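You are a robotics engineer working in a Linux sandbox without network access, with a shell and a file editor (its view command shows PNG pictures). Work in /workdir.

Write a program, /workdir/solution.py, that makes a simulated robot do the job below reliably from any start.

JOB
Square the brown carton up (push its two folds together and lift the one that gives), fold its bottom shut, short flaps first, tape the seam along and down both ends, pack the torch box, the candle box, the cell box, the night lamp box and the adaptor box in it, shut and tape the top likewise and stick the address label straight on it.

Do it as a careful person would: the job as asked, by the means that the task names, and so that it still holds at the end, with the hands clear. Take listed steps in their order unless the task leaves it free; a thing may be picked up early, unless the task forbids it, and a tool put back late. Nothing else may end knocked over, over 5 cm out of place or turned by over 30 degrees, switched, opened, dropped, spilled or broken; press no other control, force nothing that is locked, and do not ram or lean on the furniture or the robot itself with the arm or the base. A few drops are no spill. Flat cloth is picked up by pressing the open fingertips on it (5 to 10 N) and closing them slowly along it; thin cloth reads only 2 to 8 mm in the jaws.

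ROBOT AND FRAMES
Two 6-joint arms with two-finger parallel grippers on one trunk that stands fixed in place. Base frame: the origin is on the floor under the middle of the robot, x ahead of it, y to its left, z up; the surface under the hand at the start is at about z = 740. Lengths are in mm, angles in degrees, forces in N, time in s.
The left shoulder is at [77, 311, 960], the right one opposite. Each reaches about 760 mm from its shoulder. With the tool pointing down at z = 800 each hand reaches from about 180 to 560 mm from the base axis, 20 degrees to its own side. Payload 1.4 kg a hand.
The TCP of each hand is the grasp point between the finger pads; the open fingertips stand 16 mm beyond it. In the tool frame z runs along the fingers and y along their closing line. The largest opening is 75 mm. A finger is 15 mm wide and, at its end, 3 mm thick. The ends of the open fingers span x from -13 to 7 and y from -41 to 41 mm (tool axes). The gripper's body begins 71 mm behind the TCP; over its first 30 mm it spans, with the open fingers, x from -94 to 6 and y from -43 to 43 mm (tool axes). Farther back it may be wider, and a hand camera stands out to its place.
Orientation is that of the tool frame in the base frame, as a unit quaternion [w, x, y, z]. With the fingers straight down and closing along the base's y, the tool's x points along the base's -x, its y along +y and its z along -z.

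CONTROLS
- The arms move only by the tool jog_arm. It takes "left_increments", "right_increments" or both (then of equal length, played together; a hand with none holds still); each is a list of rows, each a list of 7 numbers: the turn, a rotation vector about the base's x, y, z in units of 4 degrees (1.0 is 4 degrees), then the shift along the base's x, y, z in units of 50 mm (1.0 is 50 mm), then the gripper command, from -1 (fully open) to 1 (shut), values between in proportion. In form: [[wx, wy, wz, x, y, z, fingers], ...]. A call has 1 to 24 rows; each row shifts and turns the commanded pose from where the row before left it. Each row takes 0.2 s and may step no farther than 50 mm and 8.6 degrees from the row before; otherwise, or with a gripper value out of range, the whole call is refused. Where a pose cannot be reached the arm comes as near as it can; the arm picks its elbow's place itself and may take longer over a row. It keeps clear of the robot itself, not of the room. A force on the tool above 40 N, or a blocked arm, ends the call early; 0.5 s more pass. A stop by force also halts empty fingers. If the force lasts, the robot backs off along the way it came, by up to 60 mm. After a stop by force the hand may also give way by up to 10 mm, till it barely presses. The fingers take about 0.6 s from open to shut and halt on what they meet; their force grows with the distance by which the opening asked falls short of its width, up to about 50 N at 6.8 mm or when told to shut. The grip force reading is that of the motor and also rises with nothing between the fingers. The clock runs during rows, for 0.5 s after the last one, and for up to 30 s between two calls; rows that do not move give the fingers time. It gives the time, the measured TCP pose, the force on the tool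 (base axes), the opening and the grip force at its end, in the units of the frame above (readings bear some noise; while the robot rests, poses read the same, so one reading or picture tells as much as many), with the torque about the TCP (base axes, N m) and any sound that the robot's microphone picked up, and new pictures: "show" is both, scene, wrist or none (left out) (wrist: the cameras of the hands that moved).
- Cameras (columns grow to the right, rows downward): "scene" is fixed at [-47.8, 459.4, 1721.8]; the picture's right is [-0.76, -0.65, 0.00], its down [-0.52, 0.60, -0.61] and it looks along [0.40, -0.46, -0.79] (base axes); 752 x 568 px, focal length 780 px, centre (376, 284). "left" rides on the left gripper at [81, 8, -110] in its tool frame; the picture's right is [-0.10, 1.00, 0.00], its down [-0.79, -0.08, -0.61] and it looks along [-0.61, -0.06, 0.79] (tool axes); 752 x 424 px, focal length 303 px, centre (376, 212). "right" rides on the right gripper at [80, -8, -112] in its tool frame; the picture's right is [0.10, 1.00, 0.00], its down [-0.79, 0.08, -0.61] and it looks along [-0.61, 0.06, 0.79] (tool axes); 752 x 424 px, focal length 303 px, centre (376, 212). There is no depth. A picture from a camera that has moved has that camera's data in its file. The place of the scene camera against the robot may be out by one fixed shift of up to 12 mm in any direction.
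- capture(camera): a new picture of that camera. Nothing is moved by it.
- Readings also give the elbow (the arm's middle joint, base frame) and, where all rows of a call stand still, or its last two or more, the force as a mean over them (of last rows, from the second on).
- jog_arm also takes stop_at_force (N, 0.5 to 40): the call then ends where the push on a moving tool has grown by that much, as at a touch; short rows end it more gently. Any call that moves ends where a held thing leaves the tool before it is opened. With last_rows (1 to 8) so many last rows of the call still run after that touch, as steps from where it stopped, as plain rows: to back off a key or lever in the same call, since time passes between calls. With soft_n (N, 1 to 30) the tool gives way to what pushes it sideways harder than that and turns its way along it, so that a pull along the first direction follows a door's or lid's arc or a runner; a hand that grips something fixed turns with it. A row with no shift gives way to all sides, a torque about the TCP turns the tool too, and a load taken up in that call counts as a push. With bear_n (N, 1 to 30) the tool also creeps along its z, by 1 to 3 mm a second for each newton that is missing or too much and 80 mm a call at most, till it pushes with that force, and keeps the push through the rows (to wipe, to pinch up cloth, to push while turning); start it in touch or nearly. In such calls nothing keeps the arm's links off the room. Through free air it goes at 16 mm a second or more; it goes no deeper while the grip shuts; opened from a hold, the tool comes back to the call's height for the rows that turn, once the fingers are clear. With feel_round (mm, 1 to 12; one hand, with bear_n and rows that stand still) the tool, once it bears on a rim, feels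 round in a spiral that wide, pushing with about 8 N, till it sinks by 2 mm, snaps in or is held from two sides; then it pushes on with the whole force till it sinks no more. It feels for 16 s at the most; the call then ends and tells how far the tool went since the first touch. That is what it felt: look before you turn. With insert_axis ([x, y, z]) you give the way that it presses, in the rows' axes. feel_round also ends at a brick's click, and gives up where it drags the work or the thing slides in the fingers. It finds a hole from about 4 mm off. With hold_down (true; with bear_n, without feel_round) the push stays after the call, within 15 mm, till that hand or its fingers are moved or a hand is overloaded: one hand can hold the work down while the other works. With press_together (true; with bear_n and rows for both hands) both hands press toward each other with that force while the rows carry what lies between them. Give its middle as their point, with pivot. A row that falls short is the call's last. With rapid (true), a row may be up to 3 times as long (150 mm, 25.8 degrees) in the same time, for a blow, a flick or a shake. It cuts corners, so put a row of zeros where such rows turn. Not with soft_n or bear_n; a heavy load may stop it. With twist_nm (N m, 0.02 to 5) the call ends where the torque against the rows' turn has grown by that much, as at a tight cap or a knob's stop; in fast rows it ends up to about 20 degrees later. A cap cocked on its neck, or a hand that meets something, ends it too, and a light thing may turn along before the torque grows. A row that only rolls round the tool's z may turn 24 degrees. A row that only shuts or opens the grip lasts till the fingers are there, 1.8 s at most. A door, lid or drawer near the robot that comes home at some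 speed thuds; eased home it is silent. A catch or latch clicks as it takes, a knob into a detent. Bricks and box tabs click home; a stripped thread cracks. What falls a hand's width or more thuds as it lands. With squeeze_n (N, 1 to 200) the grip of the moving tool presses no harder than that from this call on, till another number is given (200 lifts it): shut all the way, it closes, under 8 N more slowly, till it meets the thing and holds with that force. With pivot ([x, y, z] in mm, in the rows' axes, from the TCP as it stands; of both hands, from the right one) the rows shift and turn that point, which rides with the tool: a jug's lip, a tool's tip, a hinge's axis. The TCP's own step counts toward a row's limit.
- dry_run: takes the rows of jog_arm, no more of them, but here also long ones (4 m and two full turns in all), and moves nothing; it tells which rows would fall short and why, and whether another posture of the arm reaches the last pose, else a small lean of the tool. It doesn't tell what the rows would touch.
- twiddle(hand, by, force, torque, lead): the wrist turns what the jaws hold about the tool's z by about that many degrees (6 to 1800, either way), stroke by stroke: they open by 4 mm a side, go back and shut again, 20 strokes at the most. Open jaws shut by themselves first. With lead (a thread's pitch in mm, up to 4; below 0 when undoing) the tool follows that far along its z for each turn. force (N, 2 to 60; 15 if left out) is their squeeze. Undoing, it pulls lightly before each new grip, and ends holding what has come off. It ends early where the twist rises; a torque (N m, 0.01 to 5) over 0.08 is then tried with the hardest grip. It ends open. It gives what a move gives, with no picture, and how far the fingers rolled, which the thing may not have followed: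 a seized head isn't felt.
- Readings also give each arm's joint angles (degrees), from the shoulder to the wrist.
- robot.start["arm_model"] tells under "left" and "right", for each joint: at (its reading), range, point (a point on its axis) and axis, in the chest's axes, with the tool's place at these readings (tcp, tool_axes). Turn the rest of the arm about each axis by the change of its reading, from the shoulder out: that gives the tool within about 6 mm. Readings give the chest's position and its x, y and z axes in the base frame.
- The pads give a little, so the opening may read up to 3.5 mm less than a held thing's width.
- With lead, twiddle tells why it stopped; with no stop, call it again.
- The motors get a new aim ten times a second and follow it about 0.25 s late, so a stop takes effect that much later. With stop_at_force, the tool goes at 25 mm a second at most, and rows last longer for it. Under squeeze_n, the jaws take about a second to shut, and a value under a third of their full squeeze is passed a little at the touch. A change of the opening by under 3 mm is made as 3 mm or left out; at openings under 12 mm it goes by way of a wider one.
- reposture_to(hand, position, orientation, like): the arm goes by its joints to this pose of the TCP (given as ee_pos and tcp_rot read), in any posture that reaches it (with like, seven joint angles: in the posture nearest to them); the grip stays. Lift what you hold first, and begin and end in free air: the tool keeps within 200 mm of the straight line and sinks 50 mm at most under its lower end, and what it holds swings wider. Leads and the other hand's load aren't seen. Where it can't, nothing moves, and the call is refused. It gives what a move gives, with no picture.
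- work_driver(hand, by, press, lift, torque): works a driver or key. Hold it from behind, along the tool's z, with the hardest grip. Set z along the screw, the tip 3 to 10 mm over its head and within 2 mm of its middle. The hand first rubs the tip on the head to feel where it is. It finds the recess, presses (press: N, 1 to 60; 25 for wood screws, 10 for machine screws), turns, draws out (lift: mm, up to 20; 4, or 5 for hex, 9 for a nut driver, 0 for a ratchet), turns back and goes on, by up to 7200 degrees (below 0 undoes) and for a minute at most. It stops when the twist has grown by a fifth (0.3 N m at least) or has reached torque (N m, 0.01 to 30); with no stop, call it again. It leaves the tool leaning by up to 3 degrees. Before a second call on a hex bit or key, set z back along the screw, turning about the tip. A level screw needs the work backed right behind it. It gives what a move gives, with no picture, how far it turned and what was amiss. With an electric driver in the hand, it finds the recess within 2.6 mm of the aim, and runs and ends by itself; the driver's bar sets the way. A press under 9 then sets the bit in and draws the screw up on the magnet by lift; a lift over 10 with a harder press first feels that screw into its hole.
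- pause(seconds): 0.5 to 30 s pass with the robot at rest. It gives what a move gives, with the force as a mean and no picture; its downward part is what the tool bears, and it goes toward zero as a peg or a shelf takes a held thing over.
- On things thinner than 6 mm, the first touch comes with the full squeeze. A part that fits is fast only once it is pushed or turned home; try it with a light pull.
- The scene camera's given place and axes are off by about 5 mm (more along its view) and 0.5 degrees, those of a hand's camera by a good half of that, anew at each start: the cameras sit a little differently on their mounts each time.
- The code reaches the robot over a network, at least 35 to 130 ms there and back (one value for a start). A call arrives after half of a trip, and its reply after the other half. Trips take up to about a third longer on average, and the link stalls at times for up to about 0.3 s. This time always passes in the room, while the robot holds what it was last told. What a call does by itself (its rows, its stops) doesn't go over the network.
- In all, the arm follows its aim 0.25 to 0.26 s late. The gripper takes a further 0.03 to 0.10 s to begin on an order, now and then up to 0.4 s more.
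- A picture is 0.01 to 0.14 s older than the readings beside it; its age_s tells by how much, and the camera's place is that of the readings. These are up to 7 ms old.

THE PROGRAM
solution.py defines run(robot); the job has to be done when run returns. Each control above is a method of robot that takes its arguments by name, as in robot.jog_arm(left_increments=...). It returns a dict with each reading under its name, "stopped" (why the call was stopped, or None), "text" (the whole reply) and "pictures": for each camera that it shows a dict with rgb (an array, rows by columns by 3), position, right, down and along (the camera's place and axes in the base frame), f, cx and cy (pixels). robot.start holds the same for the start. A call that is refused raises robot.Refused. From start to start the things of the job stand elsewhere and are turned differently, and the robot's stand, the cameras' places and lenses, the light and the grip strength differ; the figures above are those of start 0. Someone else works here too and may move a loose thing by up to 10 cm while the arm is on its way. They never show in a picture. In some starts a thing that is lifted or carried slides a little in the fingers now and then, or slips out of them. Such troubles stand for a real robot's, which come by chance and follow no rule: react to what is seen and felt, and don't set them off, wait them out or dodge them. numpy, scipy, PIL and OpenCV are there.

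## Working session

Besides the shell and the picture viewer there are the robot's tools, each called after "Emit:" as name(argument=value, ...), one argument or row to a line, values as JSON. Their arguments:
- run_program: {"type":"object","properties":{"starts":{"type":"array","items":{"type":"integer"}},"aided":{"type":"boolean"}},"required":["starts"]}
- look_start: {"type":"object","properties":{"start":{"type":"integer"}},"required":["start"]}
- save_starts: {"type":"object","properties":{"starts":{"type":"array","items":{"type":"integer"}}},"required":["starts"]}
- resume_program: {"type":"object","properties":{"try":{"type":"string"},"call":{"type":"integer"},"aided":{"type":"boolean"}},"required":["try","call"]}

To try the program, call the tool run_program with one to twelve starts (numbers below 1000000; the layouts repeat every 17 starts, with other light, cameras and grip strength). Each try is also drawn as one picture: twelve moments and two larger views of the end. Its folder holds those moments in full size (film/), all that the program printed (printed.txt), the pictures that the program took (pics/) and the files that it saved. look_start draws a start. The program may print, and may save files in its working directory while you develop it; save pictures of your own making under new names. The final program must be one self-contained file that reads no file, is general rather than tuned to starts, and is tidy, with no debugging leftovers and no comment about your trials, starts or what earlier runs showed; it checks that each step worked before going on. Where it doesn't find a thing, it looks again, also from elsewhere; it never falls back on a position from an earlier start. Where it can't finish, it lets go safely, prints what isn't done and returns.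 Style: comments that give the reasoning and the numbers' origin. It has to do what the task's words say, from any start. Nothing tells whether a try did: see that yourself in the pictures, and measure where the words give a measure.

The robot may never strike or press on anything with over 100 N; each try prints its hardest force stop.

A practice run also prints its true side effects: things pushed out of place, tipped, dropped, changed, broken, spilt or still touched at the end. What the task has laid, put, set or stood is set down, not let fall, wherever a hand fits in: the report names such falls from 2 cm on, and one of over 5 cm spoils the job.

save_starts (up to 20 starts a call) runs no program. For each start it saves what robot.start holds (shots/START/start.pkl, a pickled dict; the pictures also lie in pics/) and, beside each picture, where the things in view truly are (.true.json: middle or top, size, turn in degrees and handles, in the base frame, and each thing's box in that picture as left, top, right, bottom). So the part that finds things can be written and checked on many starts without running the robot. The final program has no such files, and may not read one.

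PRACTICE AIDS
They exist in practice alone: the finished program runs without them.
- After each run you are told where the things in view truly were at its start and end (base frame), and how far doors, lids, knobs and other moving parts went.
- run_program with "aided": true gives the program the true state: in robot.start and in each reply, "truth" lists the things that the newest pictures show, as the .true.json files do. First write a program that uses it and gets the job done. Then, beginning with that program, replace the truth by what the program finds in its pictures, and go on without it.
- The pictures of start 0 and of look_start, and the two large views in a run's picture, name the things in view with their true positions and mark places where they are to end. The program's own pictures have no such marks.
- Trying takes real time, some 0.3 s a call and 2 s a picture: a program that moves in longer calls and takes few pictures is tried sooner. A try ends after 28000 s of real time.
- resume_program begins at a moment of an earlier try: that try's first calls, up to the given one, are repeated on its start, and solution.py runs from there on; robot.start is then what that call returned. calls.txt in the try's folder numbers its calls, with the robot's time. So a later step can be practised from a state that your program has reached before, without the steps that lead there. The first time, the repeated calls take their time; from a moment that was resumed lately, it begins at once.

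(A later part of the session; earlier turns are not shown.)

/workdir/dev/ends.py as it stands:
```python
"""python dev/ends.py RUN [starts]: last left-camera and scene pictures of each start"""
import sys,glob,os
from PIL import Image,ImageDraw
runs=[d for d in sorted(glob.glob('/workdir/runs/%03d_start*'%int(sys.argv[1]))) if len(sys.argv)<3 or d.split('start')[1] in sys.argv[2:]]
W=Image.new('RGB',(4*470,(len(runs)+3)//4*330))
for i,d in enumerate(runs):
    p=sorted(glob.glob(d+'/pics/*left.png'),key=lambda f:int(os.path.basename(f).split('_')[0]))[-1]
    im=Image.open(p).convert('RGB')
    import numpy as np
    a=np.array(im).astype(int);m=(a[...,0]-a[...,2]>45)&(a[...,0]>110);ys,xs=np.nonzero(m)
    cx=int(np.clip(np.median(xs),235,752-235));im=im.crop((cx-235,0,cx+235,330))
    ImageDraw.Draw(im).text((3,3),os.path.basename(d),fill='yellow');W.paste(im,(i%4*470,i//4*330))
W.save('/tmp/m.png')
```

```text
truly, at the start (base frame, mm): brown carton middle [459.0, -157.0, 742.0], turned -89.0 degrees; torch box middle [555.0, 4.0, 759.0], turned -3.0 degrees; brown carton inside top [414.0, -158.0, 818.0], turned -89.0 degrees; candle box middle [373.0, 42.0, 755.0], turned 155.0 degrees; cell box middle [548.0, 123.0, 752.0], turned 152.0 degrees; night lamp box middle [455.0, 157.0, 760.0], turned -102.0 degrees; adaptor box middle [703.0, 127.0, 760.0], turned -91.0 degrees; address label middle [688.0, -383.0, 815.0], turned -102.0 degrees; brown carton front bottom flap middle [370.0, -158.0, 742.0], turned to 0.0 degrees (shut 90.0, open 0.0); brown carton left bottom flap middle [374.0, -123.0, 748.0], turned to 0.0 degrees (shut 90.0, open 0.0); brown carton back bottom flap middle [372.0, -308.0, 751.0], turned to 0.0 degrees (shut 90.0, open 0.0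); brown carton left wall middle [459.0, -122.0, 748.0], turned to 2.0 degrees (shut 90.0, open 0.0); lantern hood middle [505.0, 480.0, 874.0], turned -90.0 degrees; brown carton back wall middle [461.0, -307.0, 751.0], turned to 178.0 degrees (shut 90.0, open 0.0); lantern globe middle [505.0, 480.0, 834.0], turned -90.0 degrees; leaking battery middle [425.0, 330.0, 771.0], turned -90.0 degrees
truly, at the end (base frame, mm): brown carton middle [419.0, -1.0, 792.0], turned 160.0 degrees; address label middle [440.0, 74.0, 845.0], turned -110.0 degrees; lantern hood middle [505.0, 480.0, 874.0], turned -90.0 degrees; leaking battery middle [425.0, 330.0, 771.0], turned -90.0 degrees; lantern globe middle [505.0, 480.0, 834.0], turned -90.0 degrees; brown carton right top flap middle [373.0, 98.0, 836.0], turned to 94.4 degrees (shut 90.0, open 0.0); reflector middle [505.0, 480.0, 820.0], turned -90.0 degrees; lamp unit middle [505.0, 480.0, 821.0], turned -90.0 degrees; brown carton back top flap middle [453.0, 109.0, 843.0], turned to 90.3 degrees (shut 90.0, open 0.0); screw collar middle [505.0, 480.0, 797.0], turned -90.0 degrees; brown carton right wall middle [337.0, 110.0, 792.0], turned to 87.6 degrees (shut 90.0, open 0.0); brown carton back wall middle [466.0, 145.0, 792.0], turned to 92.4 degrees (shut 90.0, open 0.0); lantern base middle [505.0, 480.0, 766.0], turned -90.0 degrees; brown carton front top flap middle [432.0, 34.0, 843.0], turned to 90.2 degrees (shut 90.0, open 0.0); scrap tray middle [575.0, 315.0, 755.0], turned -93.0 degrees; brown carton left top flap middle [511.0, 45.0, 839.0], turned to 90.0 degrees (shut 90.0, open 0.0)
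truly, parts that move: brown carton front bottom flap turns from 90 (shut) to 0 (open) degrees: 0 at the start, -3.8 to 90.5 on the way, 90 at the end; brown carton left bottom flap turns from 90 (shut) to 0 (open) degrees: 0 at the start, 0 to 160.3 on the way, 89.7 at the end; brown carton back bottom flap turns from 90 (shut) to 0 (open) degrees: 0 at the start, -6.8 to 90.4 on the way, 90 at the end; brown carton left wall turns from 90 (shut) to 0 (open) degrees: 2 at the start, 2 to 135 on the way, 87.6 at the end; brown carton back wall turns from 90 (shut) to 0 (open) degrees: 178 at the start, 45 to 178 on the way, 92.4 at the end; brown carton left top flap turns from 90 (shut) to 0 (open) degrees: 0 at the start, -3.7 to 106.2 on the way, 90 at the end; brown carton front top flap turns from 90 (shut) to 0 (open) degrees: 0 at the start, -2.3 to 90.4 on the way, 90.2 at the end; brown carton back top flap turns from 90 (shut) to 0 (open) degrees: 0 at the start, -3.8 to 90.5 on the way, 90.3 at the end

start 281: the program ran to its end; ended at 1497 s after 986 calls; force stops 1, the hardest at 40 N; side effects: none; picture: runs/089_start281/film.png
truly, at the start (base frame, mm): brown carton middle [360.0, -115.0, 742.0], turned -90.0 degrees; torch box middle [267.0, 222.0, 759.0], turned -105.0 degrees; brown carton inside top [315.0, -115.0, 818.0], turned -90.0 degrees; candle box middle [271.0, 74.0, 755.0], turned 72.0 degrees; cell box middle [409.0, 175.0, 752.0], turned -121.0 degrees; night lamp box middle [531.0, 195.0, 760.0], turned 128.0 degrees; adaptor box middle [480.0, 59.0, 760.0], turned -140.0 degrees; address label middle [580.0, -360.0, 815.0], turned -90.0 degrees; brown carton back wall middle [360.0, -265.0, 751.0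], turned to 178.0 degrees (shut 90.0, open 0.0); brown carton back bottom flap middle [271.0, -265.0, 751.0], turned to 0.0 degrees (shut 90.0, open 0.0); brown carton right wall middle [360.0, -300.0, 744.0], turned to 2.0 degrees (shut 90.0, open 0.0); brown carton left wall middle [360.0, -80.0, 748.0], turned to 2.0 degrees (shut 90.0, open 0.0); brown carton back top flap middle [449.0, -265.0, 751.0], turned to 0.0 degrees (shut 90.0, open 0.0); brown carton front bottom flap middle [271.0, -115.0, 742.0], turned to 0.0 degrees (shut 90.0, open 0.0); brown carton left bottom flap middle [275.0, -80.0, 748.0], turned to 0.0 degrees (shut 90.0, open 0.0); brown carton front top flap middle [449.0, -115.0, 742.0], turned to 0.0 degrees (shut 90.0, open 0.0)
truly, at the end (base frame, mm): brown carton middle [411.0, -11.0, 792.0], turned 152.0 degrees; address label middle [442.0, 66.0, 845.0], turned -114.0 degrees; lantern hood middle [405.0, 530.0, 874.0], turned -90.0 degrees; leaking battery middle [325.0, 380.0, 771.0], turned -90.0 degrees; lantern globe middle [405.0, 530.0, 834.0], turned -90.0 degrees; reflector middle [405.0, 530.0, 820.0], turned -90.0 degrees; lamp unit middle [405.0, 530.0, 821.0], turned -90.0 degrees; screw collar middle [405.0, 530.0, 797.0], turned -90.0 degrees; brown carton right top flap middle [379.0, 95.0, 839.0], turned to 90.0 degrees (shut 90.0, open 0.0); red tape gun middle [387.0, -501.0, 769.0], turned 1.0 degrees; scrap tray middle [475.0, 365.0, 755.0], turned -93.0 degrees; brown carton back top flap middle [459.0, 95.0, 843.0], turned to 90.3 degrees (shut 90.0, open 0.0); brown carton right wall middle [345.0, 111.0, 792.0], turned to 87.4 degrees (shut 90.0, open 0.0); lantern base middle [405.0, 530.0, 766.0],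 turned -90.0 degrees; brown carton back wall middle [477.0, 128.0, 792.0], turned to 92.6 degrees (shut 90.0, open 0.0); brown carton front top flap middle [429.0, 23.0, 843.0], turned to 90.2 degrees (shut 90.0, open 0.0)
truly, parts that move: brown carton back wall turns from 90 (shut) to 0 (open) degrees: 178 at the start, 45 to 178 on the way, 92.6 at the end; brown carton back bottom flap turns from 90 (shut) to 0 (open) degrees: 0 at the start, -14 to 90.4 on the way, 90 at the end; brown carton right wall turns from 90 (shut) to 0 (open) degrees: 2 at the start, 2 to 135 on the way, 87.4 at the end; brown carton left wall turns from 90 (shut) to 0 (open) degrees: 2 at the start, 2 to 101.4 on the way, 87.4 at the end; brown carton back top flap turns from 90 (shut) to 0 (open) degrees: 0 at the start, -18.2 to 90.4 on the way, 90.3 at the end; brown carton front bottom flap turns from 90 (shut) to 0 (open) degrees: 0 at the start, -5.5 to 90.4 on the way, 90 at the end; brown carton left bottom flap turns from 90 (shut) to 0 (open) degrees: 0 at the start, 0 to 155.5 on the way, 89.7 at the end; brown carton front top flap turns from 90 (shut) to 0 (open) degrees: 0 at the start, -33.2 to 90.3 on the way, 90.2 at the end

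start 283: the program ran to its end; ended at 1322 s after 880 calls; force stops 0; side effects: none; picture: runs/089_start283/film.png
truly, at the start (base frame, mm): brown carton middle [460.0, -15.0, 742.0], turned -90.0 degrees; torch box middle [384.0, 353.0, 759.0], turned 42.0 degrees; brown carton inside top [415.0, -15.0, 818.0], turned -90.0 degrees; candle box middle [386.0, 142.0, 755.0], turned -165.0 degrees; cell box middle [592.0, 301.0, 752.0], turned -104.0 degrees; night lamp box middle [641.0, 46.0, 760.0], turned -143.0 degrees; adaptor box middle [696.0, 241.0, 760.0], turned -77.0 degrees; address label middle [680.0, -260.0, 815.0], turned -90.0 degrees; lantern hood middle [505.0, 630.0, 874.0], turned -90.0 degrees; leaking battery middle [425.0, 480.0, 771.0], turned -90.0 degrees; lantern globe middle [505.0, 630.0, 834.0], turned -90.0 degrees; reflector middle [505.0, 630.0, 820.0], turned -90.0 degrees; lamp unit middle [505.0, 630.0, 821.0], turned -90.0 degrees; screw collar middle [505.0, 630.0, 797.0], turned -90.0 degrees; lantern base middle [505.0, 630.0, 766.0], turned -90.0 degrees; red tape gun middle [489.0, -401.0, 769.0], turned 2.0 degrees
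truly, at the end (base frame, mm): brown carton middle [409.0, 2.0, 792.0], turned 152.0 degrees; address label middle [439.0, 73.0, 845.0], turned -118.0 degrees; brown carton right top flap middle [377.0, 108.0, 839.0], turned to 90.4 degrees (shut 90.0, open 0.0); leaking battery middle [425.0, 480.0, 771.0], turned -90.0 degrees; brown carton back top flap middle [457.0, 108.0, 843.0], turned to 90.3 degrees (shut 90.0, open 0.0); brown carton right wall middle [343.0, 124.0, 792.0], turned to 87.4 degrees (shut 90.0, open 0.0); red tape gun middle [489.0, -401.0, 769.0], turned 2.0 degrees; brown carton back wall middle [475.0, 141.0, 792.0], turned to 92.6 degrees (shut 90.0, open 0.0); lantern hood middle [505.0, 630.0, 874.0], turned -90.0 degrees; brown carton front top flap middle [427.0, 36.0, 843.0], turned to 90.3 degrees (shut 90.0, open 0.0); lantern globe middle [505.0, 630.0, 834.0], turned -90.0 degrees; reflector middle [505.0, 630.0, 820.0], turned -90.0 degrees; brown carton left top flap middle [506.0, 36.0, 839.0], turned to 90.0 degrees (shut 90.0, open 0.0); lamp unit middle [505.0, 630.0, 821.0], turned -90.0 degrees
truly, parts that move: brown carton right bottom flap turns from 90 (shut) to 0 (open) degrees: -0 at the start, -0.1 to 147.7 on the way, 89.7 at the end; brown carton back bottom flap turns from 90 (shut) to 0 (open) degrees: 0 at the start, -16.5 to 90.4 on the way, 90 at the end; brown carton right wall turns from 90 (shut) to 0 (open) degrees: 2 at the start, 2 to 135 on the way, 87.4 at the end; brown carton back wall turns from 90 (shut) to 0 (open) degrees: 178 at the start, 45 to 178 on the way, 92.6 at the end; brown carton back top flap turns from 90 (shut) to 0 (open) degrees: 0 at the start, -0.6 to 90.3 on the way, 90.3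 at the end; brown carton left bottom flap turns from 90 (shut) to 0 (open) degrees: 0 at the start, 0 to 150.1 on the way, 89.7 at the end; brown carton front bottom flap turns from 90 (shut) to 0 (open) degrees: 0 at the start, -16.5 to 90.3 on the way, 90 at the end; brown carton left wall turns from 90 (shut) to 0 (open) degrees: 2 at the start, 2 to 96 on the way, 87.4 at the end

start 284: the program ran to its end; ended at 1108 s after 718 calls; force stops 0; side effects: none; picture: runs/089_start284/film.png
truly, at the start (base frame, mm): brown carton middle [410.0, 35.0, 742.0], turned -90.0 degrees; torch box middle [343.0, 399.0, 759.0], turned 116.0 degrees; brown carton inside top [365.0, 35.0, 818.0], turned -90.0 degrees; candle box middle [605.0, 250.0, 755.0], turned -42.0 degrees; cell box middle [471.0, 354.0, 752.0], turned -162.0 degrees; night lamp box middle [302.0, 205.0, 760.0], turned -101.0 degrees; adaptor box middle [663.0, 0.0, 760.0], turned -79.0 degrees; address label middle [630.0, -210.0, 815.0], turned -90.0 degrees; red tape gun middle [439.0, -351.0, 769.0], turned 2.0 degrees; brown carton left bottom flap middle [325.0, 70.0, 748.0], turned to 0.0 degrees (shut 90.0, open 0.0); brown carton left wall middle [410.0, 70.0, 748.0], turned to 2.0 degrees (shut 90.0, open 0.0); brown carton front bottom flap middle [321.0, 35.0, 742.0], turned to 0.0 degrees (shut 90.0, open 0.0); brown carton left top flap middle [495.0, 70.0, 748.0], turned to 0.0 degrees (shut 90.0, open 0.0); brown carton right bottom flap middle [325.0, -150.0, 744.0], turned to -0.0 degrees (shut 90.0, open 0.0); leaking battery middle [375.0, 530.0, 771.0], turned -90.0 degrees; brown carton front top flap middle [499.0, 35.0, 742.0], turned to 0.0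 degrees (shut 90.0, open 0.0)
truly, at the end (base frame, mm): brown carton middle [477.0, 137.0, 792.0], turned -27.0 degrees; address label middle [441.0, 69.0, 845.0], turned -117.0 degrees; red tape gun middle [437.0, -350.0, 769.0], turned 2.0 degrees; brown carton left top flap middle [380.0, 103.0, 837.0], turned to 92.8 degrees (shut 90.0, open 0.0); brown carton front top flap middle [460.0, 103.0, 843.0], turned to 90.3 degrees (shut 90.0, open 0.0); brown carton left wall middle [346.0, 119.0, 792.0], turned to 87.4 degrees (shut 90.0, open 0.0); leaking battery middle [375.0, 530.0, 771.0], turned -90.0 degrees; brown carton back top flap middle [430.0, 32.0, 843.0], turned to 90.3 degrees (shut 90.0, open 0.0); lantern hood middle [455.0, 680.0, 874.0], turned -90.0 degrees; scrap tray middle [525.0, 515.0, 755.0], turned -93.0 degrees; brown carton right top flap middle [510.0, 32.0, 839.0], turned to 90.0 degrees (shut 90.0, open 0.0); lantern globe middle [455.0, 680.0, 834.0], turned -90.0 degrees
truly, parts that move: brown carton left bottom flap turns from 90 (shut) to 0 (open) degrees: 0 at the start, 0 to 147.7 on the way, 89.7 at the end; brown carton left wall turns from 90 (shut) to 0 (open) degrees: 2 at the start, 2 to 97.5 on the way, 87.4 at the end; brown carton front bottom flap turns from 90 (shut) to 0 (open) degrees: 0 at the start, -4.1 to 90.4 on the way, 90 at the end; brown carton left top flap turns from 90 (shut) to 0 (open) degrees: 0 at the start, 0 to 153.7 on the way, 92.8 at the end; brown carton right bottom flap turns from 90 (shut) to 0 (open) degrees: -0 at the start, -1.6 to 153.6 on the way, 89.7 at the end; brown carton front top flap turns from 90 (shut) to 0 (open) degrees: 0 at the start, -1.9 to 90.4 on the way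, 90.3 at the end; brown carton right wall turns from 90 (shut) to 0 (open) degrees: 2 at the start, 2 to 135 on the way, 87.4 at the end; brown carton back bottom flap turns from 90 (shut) to 0 (open) degrees: 0 at the start, -15.3 to 90.4 on the way, 90 at the end

start 285: the program ran to its end; ended at 1239 s after 808 calls; force stops 0; side effects: none; picture: runs/089_start285/film.png
truly, at the start (base frame, mm): brown carton middle [467.0, -44.0, 742.0], turned -91.0 degrees; torch box middle [662.0, 233.0, 759.0], turned 159.0 degrees; brown carton inside top [423.0, -44.0, 818.0], turned -91.0 degrees; candle box middle [392.0, 127.0, 755.0], turned 15.0 degrees; cell box middle [527.0, 170.0, 752.0], turned 144.0 degrees; night lamp box middle [673.0, -106.0, 760.0], turned -136.0 degrees; adaptor box middle [666.0, 48.0, 760.0], turned -83.0 degrees; address label middle [648.0, -293.0, 815.0], turned -83.0 degrees; leaking battery middle [425.0, 430.0, 771.0], turned -90.0 degrees; lantern hood middle [505.0, 580.0, 874.0], turned -90.0 degrees; lantern globe middle [505.0, 580.0, 834.0], turned -90.0 degrees; reflector middle [505.0, 580.0, 820.0], turned -90.0 degrees; lamp unit middle [505.0, 580.0, 821.0], turned -90.0 degrees; screw collar middle [505.0, 580.0, 797.0], turned -90.0 degrees; red tape gun middle [471.0, -475.0, 769.0], turned -9.0 degrees; lantern base middle [505.0, 580.0, 766.0], turned -90.0 degrees
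truly, at the end (base frame, mm): brown carton middle [421.0, -12.0, 792.0], turned 148.0 degrees; address label middle [460.0, 58.0, 845.0], turned -123.0 degrees; leaking battery middle [425.0, 430.0, 771.0], turned -90.0 degrees; brown carton right top flap middle [398.0, 95.0, 839.0], turned to 90.0 degrees (shut 90.0, open 0.0); lantern hood middle [505.0, 580.0, 874.0], turned -90.0 degrees; brown carton right wall middle [365.0, 114.0, 792.0], turned to 88.1 degrees (shut 90.0, open 0.0); brown carton back top flap middle [479.0, 88.0, 843.0], turned to 90.3 degrees (shut 90.0, open 0.0); red tape gun middle [474.0, -476.0, 769.0], turned -9.0 degrees; lantern globe middle [505.0, 580.0, 834.0], turned -90.0 degrees; reflector middle [505.0, 580.0, 820.0], turned -90.0 degrees; lamp unit middle [505.0, 580.0, 821.0], turned -90.0 degrees; brown carton back wall middle [499.0, 121.0, 792.0], turned to 91.9 degrees (shut 90.0, open 0.0); screw collar middle [505.0, 580.0, 797.0], turned -90.0 degrees; brown carton front top flap middle [441.0, 21.0, 843.0], turned to 90.2 degrees (shut 90.0, open 0.0); scrap tray middle [575.0, 415.0, 755.0], turned -93.0 degrees; lantern base middle [505.0, 580.0, 766.0], turned -90.0 degrees
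truly, parts that move: brown carton right bottom flap turns from 90 (shut) to 0 (open) degrees: -0 at the start, -0.3 to 144 on the way, 90 at the end; brown carton back bottom flap turns from 90 (shut) to 0 (open) degrees: 0 at the start, -15.4 to 90.4 on the way, 90.3 at the end; brown carton back wall turns from 90 (shut) to 0 (open) degrees: 178 at the start, 45 to 178 on the way, 91.9 at the end; brown carton right top flap turns from 90 (shut) to 0 (open) degrees: -0 at the start, -0 to 148.4 on the way, 90 at the end; brown carton left bottom flap turns from 90 (shut) to 0 (open) degrees: 0 at the start, 0 to 153.8 on the way, 89.7 at the end; brown carton front bottom flap turns from 90 (shut) to 0 (open) degrees: 0 at the start, -12.2 to 90.4 on the way, 90 at the end; brown carton left wall turns from 90 (shut) to 0 (open) degrees: 2 at the start, 2 to 135 on the way, 88.1 at the end; brown carton left top flap turns from 90 (shut) to 0 (open) degrees: 0 at the start, -2.3 to 100.7 on the way, 90 at the end

start 288: the program ran to its end; ended at 1407 s after 861 calls; force stops 0; side effects: none; picture: runs/089_start288/film.png
truly, at the start (base frame, mm): brown carton middle [510.0, -115.0, 742.0], turned -90.0 degrees; torch box middle [398.0, 259.0, 759.0], turned 34.0 degrees; brown carton inside top [465.0, -115.0, 818.0], turned -90.0 degrees; candle box middle [586.0, 135.0, 755.0], turned -74.0 degrees; cell box middle [710.0, 148.0, 752.0], turned -31.0 degrees; night lamp box middle [556.0, 259.0, 760.0], turned 3.0 degrees; adaptor box middle [691.0, -37.0, 760.0], turned -101.0 degrees; address label middle [730.0, -360.0, 815.0], turned -90.0 degrees; brown carton front bottom flap middle [421.0, -115.0, 742.0], turned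 to 0.0 degrees (shut 90.0, open 0.0); brown carton back bottom flap middle [421.0, -265.0, 751.0], turned to 0.0 degrees (shut 90.0, open 0.0); brown carton left bottom flap middle [425.0, -80.0, 748.0], turned to 0.0 degrees (shut 90.0, open 0.0); leaking battery middle [475.0, 380.0, 771.0], turned -90.0 degrees; brown carton right bottom flap middle [425.0, -300.0, 744.0], turned to -0.0 degrees (shut 90.0, open 0.0); brown carton back wall middle [510.0, -265.0, 751.0], turned to 178.0 degrees (shut 90.0, open 0.0); brown carton left wall middle [510.0, -80.0, 748.0], turned to 2.0 degrees (shut 90.0, open 0.0); brown carton right wall middle [510.0, -300.0, 744.0], turned to 2.0 degrees (shut 90.0, open 0.0)
truly, at the end (base frame, mm): brown carton middle [423.0, 38.0, 792.0], turned 157.0 degrees; address label middle [449.0, 116.0, 845.0], turned -111.0 degrees; brown carton right top flap middle [383.0, 140.0, 835.0], turned to 95.6 degrees (shut 90.0, open 0.0); brown carton back top flap middle [462.0, 146.0, 843.0], turned to 90.3 degrees (shut 90.0, open 0.0); brown carton right wall middle [347.0, 153.0, 792.0], turned to 87.5 degrees (shut 90.0, open 0.0); leaking battery middle [475.0, 380.0, 771.0], turned -90.0 degrees; lantern hood middle [555.0, 530.0, 874.0], turned -90.0 degrees; brown carton back wall middle [477.0, 182.0, 792.0], turned to 92.5 degrees (shut 90.0, open 0.0); brown carton front top flap middle [438.0, 73.0, 843.0], turned to 90.3 degrees (shut 90.0, open 0.0); lantern globe middle [555.0, 530.0, 834.0], turned -90.0 degrees; reflector middle [555.0, 530.0, 820.0], turned -90.0 degrees; lamp unit middle [555.0, 530.0, 821.0], turned -90.0 degrees; brown carton left top flap middle [517.0, 79.0, 839.0], turned to 90.0 degrees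 (shut 90.0, open 0.0); screw collar middle [555.0, 530.0, 797.0], turned -90.0 degrees; red tape gun middle [540.0, -502.0, 769.0], turned 2.0 degrees
truly, parts that move: brown carton front bottom flap turns from 90 (shut) to 0 (open) degrees: 0 at the start, -2.9 to 90.3 on the way, 90 at the end; brown carton back bottom flap turns from 90 (shut) to 0 (open) degrees: 0 at the start, -6.7 to 90.4 on the way, 90 at the end; brown carton left bottom flap turns from 90 (shut) to 0 (open) degrees: 0 at the start, 0 to 146.4 on the way, 89.7 at the end; brown carton right bottom flap turns from 90 (shut) to 0 (open) degrees: -0 at the start, -0.3 to 150.1 on the way, 89.7 at the end; brown carton back wall turns from 90 (shut) to 0 (open) degrees: 178 at the start, 45 to 178 on the way, 92.5 at the end; brown carton left wall turns from 90 (shut) to 0 (open) degrees: 2 at the start, 2 to 99.7 on the way, 87.5 at the end; brown carton right wall turns from 90 (shut) to 0 (open) degrees: 2 at the start, 2 to 135 on the way, 87.5 at the end; brown carton left top flap turns from 90 (shut) to 0 (open) degrees: 0 at the start, -3.6 to 100.7 on the way, 90 at the end

start 289: the program ran to its end; ended at 1284 s after 818 calls; force stops 0; side effects: none; picture: runs/089_start289/film.png
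truly, at the start (base frame, mm): brown carton middle [357.0, -87.0, 742.0], turned -98.0 degrees; torch box middle [278.0, 232.0, 759.0], turned 166.0 degrees; brown carton inside top [313.0, -81.0, 818.0], turned -98.0 degrees; candle box middle [258.0, 123.0, 755.0], turned 158.0 degrees; cell box middle [394.0, 113.0, 752.0], turned -142.0 degrees; night lamp box middle [498.0, 177.0, 760.0], turned 177.0 degrees; adaptor box middle [508.0, 80.0, 760.0], turned -115.0 degrees; address label middle [618.0, -350.0, 815.0], turned -74.0 degrees; brown carton back wall middle [337.0, -236.0, 751.0], turned to 178.0 degrees (shut 90.0, open 0.0); lantern hood middle [405.0, 580.0, 874.0], turned -90.0 degrees; brown carton back top flap middle [425.0, -247.0, 751.0], turned to 0.0 degrees (shut 90.0, open 0.0); leaking battery middle [325.0, 430.0, 771.0], turned -90.0 degrees; lantern globe middle [405.0, 580.0, 834.0], turned -90.0 degrees; brown carton back bottom flap middle [249.0, -224.0, 751.0], turned to 0.0 degrees (shut 90.0, open 0.0); reflector middle [405.0, 580.0, 820.0], turned -90.0 degrees; brown carton front top flap middle [445.0, -99.0, 742.0], turned to 0.0 degrees (shut 90.0, open 0.0)
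truly, at the end (base frame, mm): brown carton middle [413.0, -20.0, 792.0], turned 156.0 degrees; address label middle [452.0, 55.0, 845.0], turned -112.0 degrees; lantern hood middle [405.0, 580.0, 874.0], turned -90.0 degrees; leaking battery middle [325.0, 430.0, 771.0], turned -90.0 degrees; red tape gun middle [392.0, -432.0, 769.0], turned -3.0 degrees; lantern globe middle [405.0, 580.0, 834.0], turned -90.0 degrees; reflector middle [405.0, 580.0, 820.0], turned -90.0 degrees; lamp unit middle [405.0, 580.0, 821.0], turned -90.0 degrees; brown carton right top flap middle [376.0, 82.0, 835.0], turned to 95.8 degrees (shut 90.0, open 0.0); screw collar middle [405.0, 580.0, 797.0], turned -90.0 degrees; scrap tray middle [475.0, 415.0, 755.0], turned -93.0 degrees; brown carton back top flap middle [457.0, 87.0, 843.0], turned to 90.3 degrees (shut 90.0, open 0.0); brown carton right wall middle [341.0, 97.0, 792.0], turned to 88.4 degrees (shut 90.0, open 0.0); brown carton back wall middle [472.0, 122.0, 792.0], turned to 91.6 degrees (shut 90.0, open 0.0); lantern base middle [405.0, 580.0, 766.0], turned -90.0 degrees; brown carton front top flap middle [429.0, 15.0, 843.0], turned to 90.2 degrees (shut 90.0, open 0.0)
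truly, parts that move: brown carton back wall turns from 90 (shut) to 0 (open) degrees: 178 at the start, 45.8 to 178 on the way, 91.6 at the end; brown carton back top flap turns from 90 (shut) to 0 (open) degrees: 0 at the start, -1.5 to 90.9 on the way, 90.3 at the end; brown carton back bottom flap turns from 90 (shut) to 0 (open) degrees: 0 at the start, -11.5 to 90.4 on the way, 90 at the end; brown carton front top flap turns from 90 (shut) to 0 (open) degrees: 0 at the start, -3.9 to 90.4 on the way, 90.2 at the end; brown carton left wall turns from 90 (shut) to 0 (open) degrees: 2 at the start, 2 to 94.5 on the way, 88.4 at the end; brown carton left top flap turns from 90 (shut) to 0 (open) degrees: 0 at the start, -3.6 to 100.9 on the way, 90 at the end; brown carton front bottom flap turns from 90 (shut) to 0 (open) degrees: 0 at the start, -7 to 90.5 on the way, 90 at the end; brown carton left bottom flap turns from 90 (shut) to 0 (open) degrees: 0 at the start, 0 to 154.2 on the way, 89.7 at the end

start 290: the program ran to its end; ended at 1949 s after 1227 calls; force stops 0; side effects: none; picture: runs/089_start290/film.png
truly, at the start (base frame, mm): brown carton middle [285.0, -4.0, 742.0], turned -91.0 degrees; torch box middle [236.0, 354.0, 759.0], turned -23.0 degrees; brown carton inside top [241.0, -3.0, 818.0], turned -91.0 degrees; candle box middle [294.0, 196.0, 755.0], turned -8.0 degrees; cell box middle [460.0, 220.0, 752.0], turned -161.0 degrees; night lamp box middle [463.0, 332.0, 760.0], turned -158.0 degrees; adaptor box middle [513.0, 43.0, 760.0], turned 20.0 degrees; address label middle [503.0, -177.0, 815.0], turned -105.0 degrees; red tape gun middle [351.0, -390.0, 769.0], turned 5.0 degrees; brown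 carton left top flap middle [371.0, 30.0, 748.0], turned to 0.0 degrees (shut 90.0, open 0.0); brown carton left wall middle [286.0, 31.0, 748.0], turned to 2.0 degrees (shut 90.0, open 0.0); brown carton left bottom flap middle [201.0, 32.0, 748.0], turned to 0.0 degrees (shut 90.0, open 0.0); brown carton front top flap middle [374.0, -5.0, 742.0], turned to 0.0 degrees (shut 90.0, open 0.0); brown carton right top flap middle [368.0, -190.0, 744.0], turned to -0.0 degrees (shut 90.0, open 0.0); brown carton front bottom flap middle [196.0, -3.0, 742.0], turned to 0.0 degrees (shut 90.0, open 0.0); brown carton right wall middle [283.0, -189.0, 744.0], turned to 2.0 degrees (shut 90.0, open 0.0)
truly, at the end (base frame, mm): brown carton middle [411.0, -3.0, 792.0], turned 153.0 degrees; address label middle [445.0, 68.0, 845.0], turned -116.0 degrees; red tape gun middle [350.0, -390.0, 769.0], turned 6.0 degrees; brown carton right top flap middle [382.0, 96.0, 838.0], turned to 92.5 degrees (shut 90.0, open 0.0); leaking battery middle [275.0, 530.0, 771.0], turned -90.0 degrees; brown carton right wall middle [349.0, 115.0, 792.0], turned to 92.3 degrees (shut 90.0, open 0.0); brown carton back top flap middle [469.0, 97.0, 843.0], turned to 90.3 degrees (shut 90.0, open 0.0); scrap tray middle [425.0, 515.0, 755.0], turned -93.0 degrees; lantern hood middle [355.0, 680.0, 874.0], turned -90.0 degrees; brown carton back wall middle [487.0, 131.0, 792.0], turned to 87.7 degrees (shut 90.0, open 0.0); label feeder middle [529.0, -184.0, 777.0], turned -104.0 degrees; brown carton front top flap middle [428.0, 31.0, 843.0], turned to 90.3 degrees (shut 90.0, open 0.0); lantern globe middle [355.0, 680.0, 834.0], turned -90.0 degrees; reflector middle [355.0, 680.0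, 820.0], turned -90.0 degrees; lamp unit middle [355.0, 680.0, 821.0], turned -90.0 degrees; screw collar middle [355.0, 680.0, 797.0], turned -90.0 degrees
truly, parts that move: brown carton left top flap turns from 90 (shut) to 0 (open) degrees: 0 at the start, -2.5 to 100.9 on the way, 90 at the end; brown carton left wall turns from 90 (shut) to 0 (open) degrees: 2 at the start, 2 to 101.6 on the way, 92.3 at the end; brown carton left bottom flap turns from 90 (shut) to 0 (open) degrees: 0 at the start, -2.8 to 154.1 on the way, 89.7 at the end; brown carton front top flap turns from 90 (shut) to 0 (open) degrees: 0 at the start, -1.7 to 90.4 on the way, 90.3 at the end; brown carton right top flap turns from 90 (shut) to 0 (open) degrees: -0 at the start, -0.1 to 153.2 on the way, 92.5 at the end; brown carton front bottom flap turns from 90 (shut) to 0 (open) degrees: 0 at the start, -0.1 to 90.4 on the way, 90 at the end; brown carton right wall turns from 90 (shut) to 0 (open) degrees: 2 at the start, 2 to 135 on the way, 92.3 at the end; brown carton back top flap turns from 90 (shut) to 0 (open) degrees: 0 at the start, -1.3 to 90.6 on the way, 90.3 at the end

start 293: the program ran to its end; ended at 1509 s after 913 calls; force stops 0; side effects: none; picture: runs/089_start293/film.png
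truly, at the start (base frame, mm): brown carton middle [379.0, 41.0, 742.0], turned -103.0 degrees; torch box middle [344.0, 352.0, 759.0], turned -49.0 degrees; brown carton inside top [335.0, 51.0, 818.0], turned -103.0 degrees; candle box middle [366.0, 217.0, 755.0], turned -7.0 degrees; cell box middle [452.0, 317.0, 752.0], turned 84.0 degrees; night lamp box middle [585.0, 126.0, 760.0], turned -53.0 degrees; adaptor box middle [523.0, 226.0, 760.0], turned -73.0 degrees; address label middle [538.0, -218.0, 815.0], turned -102.0 degrees; red tape gun middle [425.0, -414.0, 769.0], turned -1.0 degrees; lantern hood middle [405.0, 630.0, 874.0], turned -90.0 degrees; leaking battery middle [325.0, 480.0, 771.0], turned -90.0 degrees; lantern globe middle [405.0, 630.0, 834.0], turned -90.0 degrees; reflector middle [405.0, 630.0, 820.0], turned -90.0 degrees; lamp unit middle [405.0, 630.0, 821.0], turned -90.0 degrees; screw collar middle [405.0, 630.0, 797.0], turned -90.0 degrees; brown carton right wall middle [338.0, -139.0, 744.0], turned to 2.0 degrees (shut 90.0, open 0.0)
truly, at the end (base frame, mm): brown carton middle [482.0, 172.0, 792.0], turned -22.0 degrees; address label middle [454.0, 107.0, 845.0], turned -111.0 degrees; brown carton left top flap middle [388.0, 130.0, 837.0], turned to 93.4 degrees (shut 90.0, open 0.0); red tape gun middle [425.0, -413.0, 769.0], turned -1.0 degrees; leaking battery middle [325.0, 480.0, 771.0], turned -90.0 degrees; brown carton front top flap middle [467.0, 137.0, 843.0], turned to 90.3 degrees (shut 90.0, open 0.0); brown carton left wall middle [352.0, 143.0, 792.0], turned to 87.4 degrees (shut 90.0, open 0.0); lantern hood middle [405.0, 630.0, 874.0], turned -90.0 degrees; lantern globe middle [405.0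, 630.0, 834.0], turned -90.0 degrees; scrap tray middle [475.0, 465.0, 755.0], turned -93.0 degrees; brown carton back top flap middle [444.0, 63.0, 843.0], turned to 90.2 degrees (shut 90.0, open 0.0); label feeder middle [564.0, -224.0, 777.0], turned -101.0 degrees; reflector middle [405.0, 630.0, 820.0], turned -90.0 degrees; lamp unit middle [405.0, 630.0, 821.0], turned -90.0 degrees; screw collar middle [405.0, 630.0, 797.0], turned -90.0 degrees; brown carton right top flap middle [523.0, 71.0, 839.0], turned to 90.0 degrees (shut 90.0, open 0.0)
truly, parts that move: brown carton right wall turns from 90 (shut) to 0 (open) degrees: 2 at the start, 2 to 135 on the way, 87.4 at the end; brown carton right top flap turns from 90 (shut) to 0 (open) degrees: -0 at the start, -2.4 to 100.8 on the way, 90 at the end; brown carton right bottom flap turns from 90 (shut) to 0 (open) degrees: -0 at the start, -0.4 to 151.1 on the way, 89.7 at the end; brown carton back wall turns from 90 (shut) to 0 (open) degrees: 178 at the start, 45 to 178 on the way, 92.6 at the end; brown carton back top flap turns from 90 (shut) to 0 (open) degrees: 0 at the start, -6 to 90.4 on the way, 90.2 at the end; brown carton back bottom flap turns from 90 (shut) to 0 (open) degrees: 0 at the start, -11.6 to 90.4 on the way, 90 at the end; brown carton left bottom flap turns from 90 (shut) to 0 (open) degrees: 0 at the start, 0 to 146.5 on the way, 89.7 at the end; brown carton front bottom flap turns from 90 (shut) to 0 (open) degrees: 0 at the start, -3.4 to 90.4 on the way, 90 at the end
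```

```bash
cd /workdir && md5sum solution.py dev/final_089.py && wc -l solution.py && python dev/ends.py 89 && ls -la /tmp/m.png
```

```text
0b65219a40fb41142b712dced507299b  solution.py
0b65219a40fb41142b712dced507299b  dev/final_089.py
3017 solution.py
-rw-r--r-- 1 agent agent 2482711 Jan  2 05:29 /tmp/m.png
```

View /tmp/m.png

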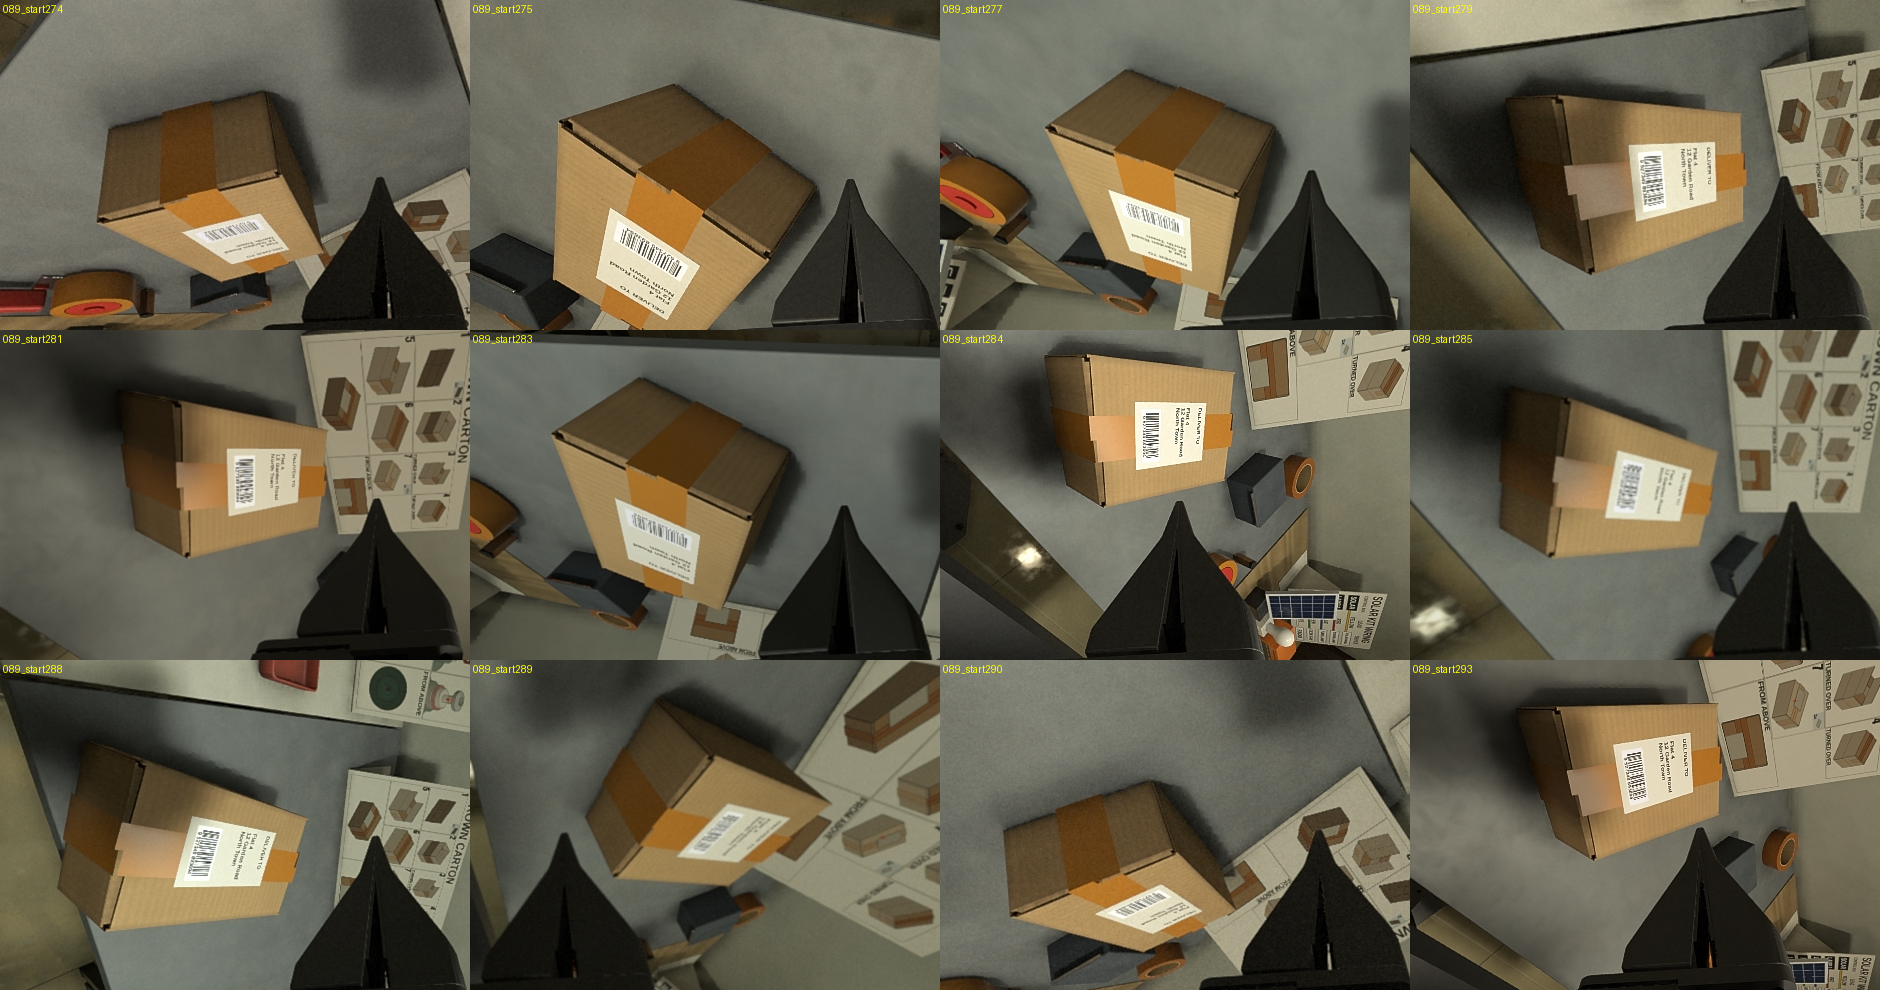

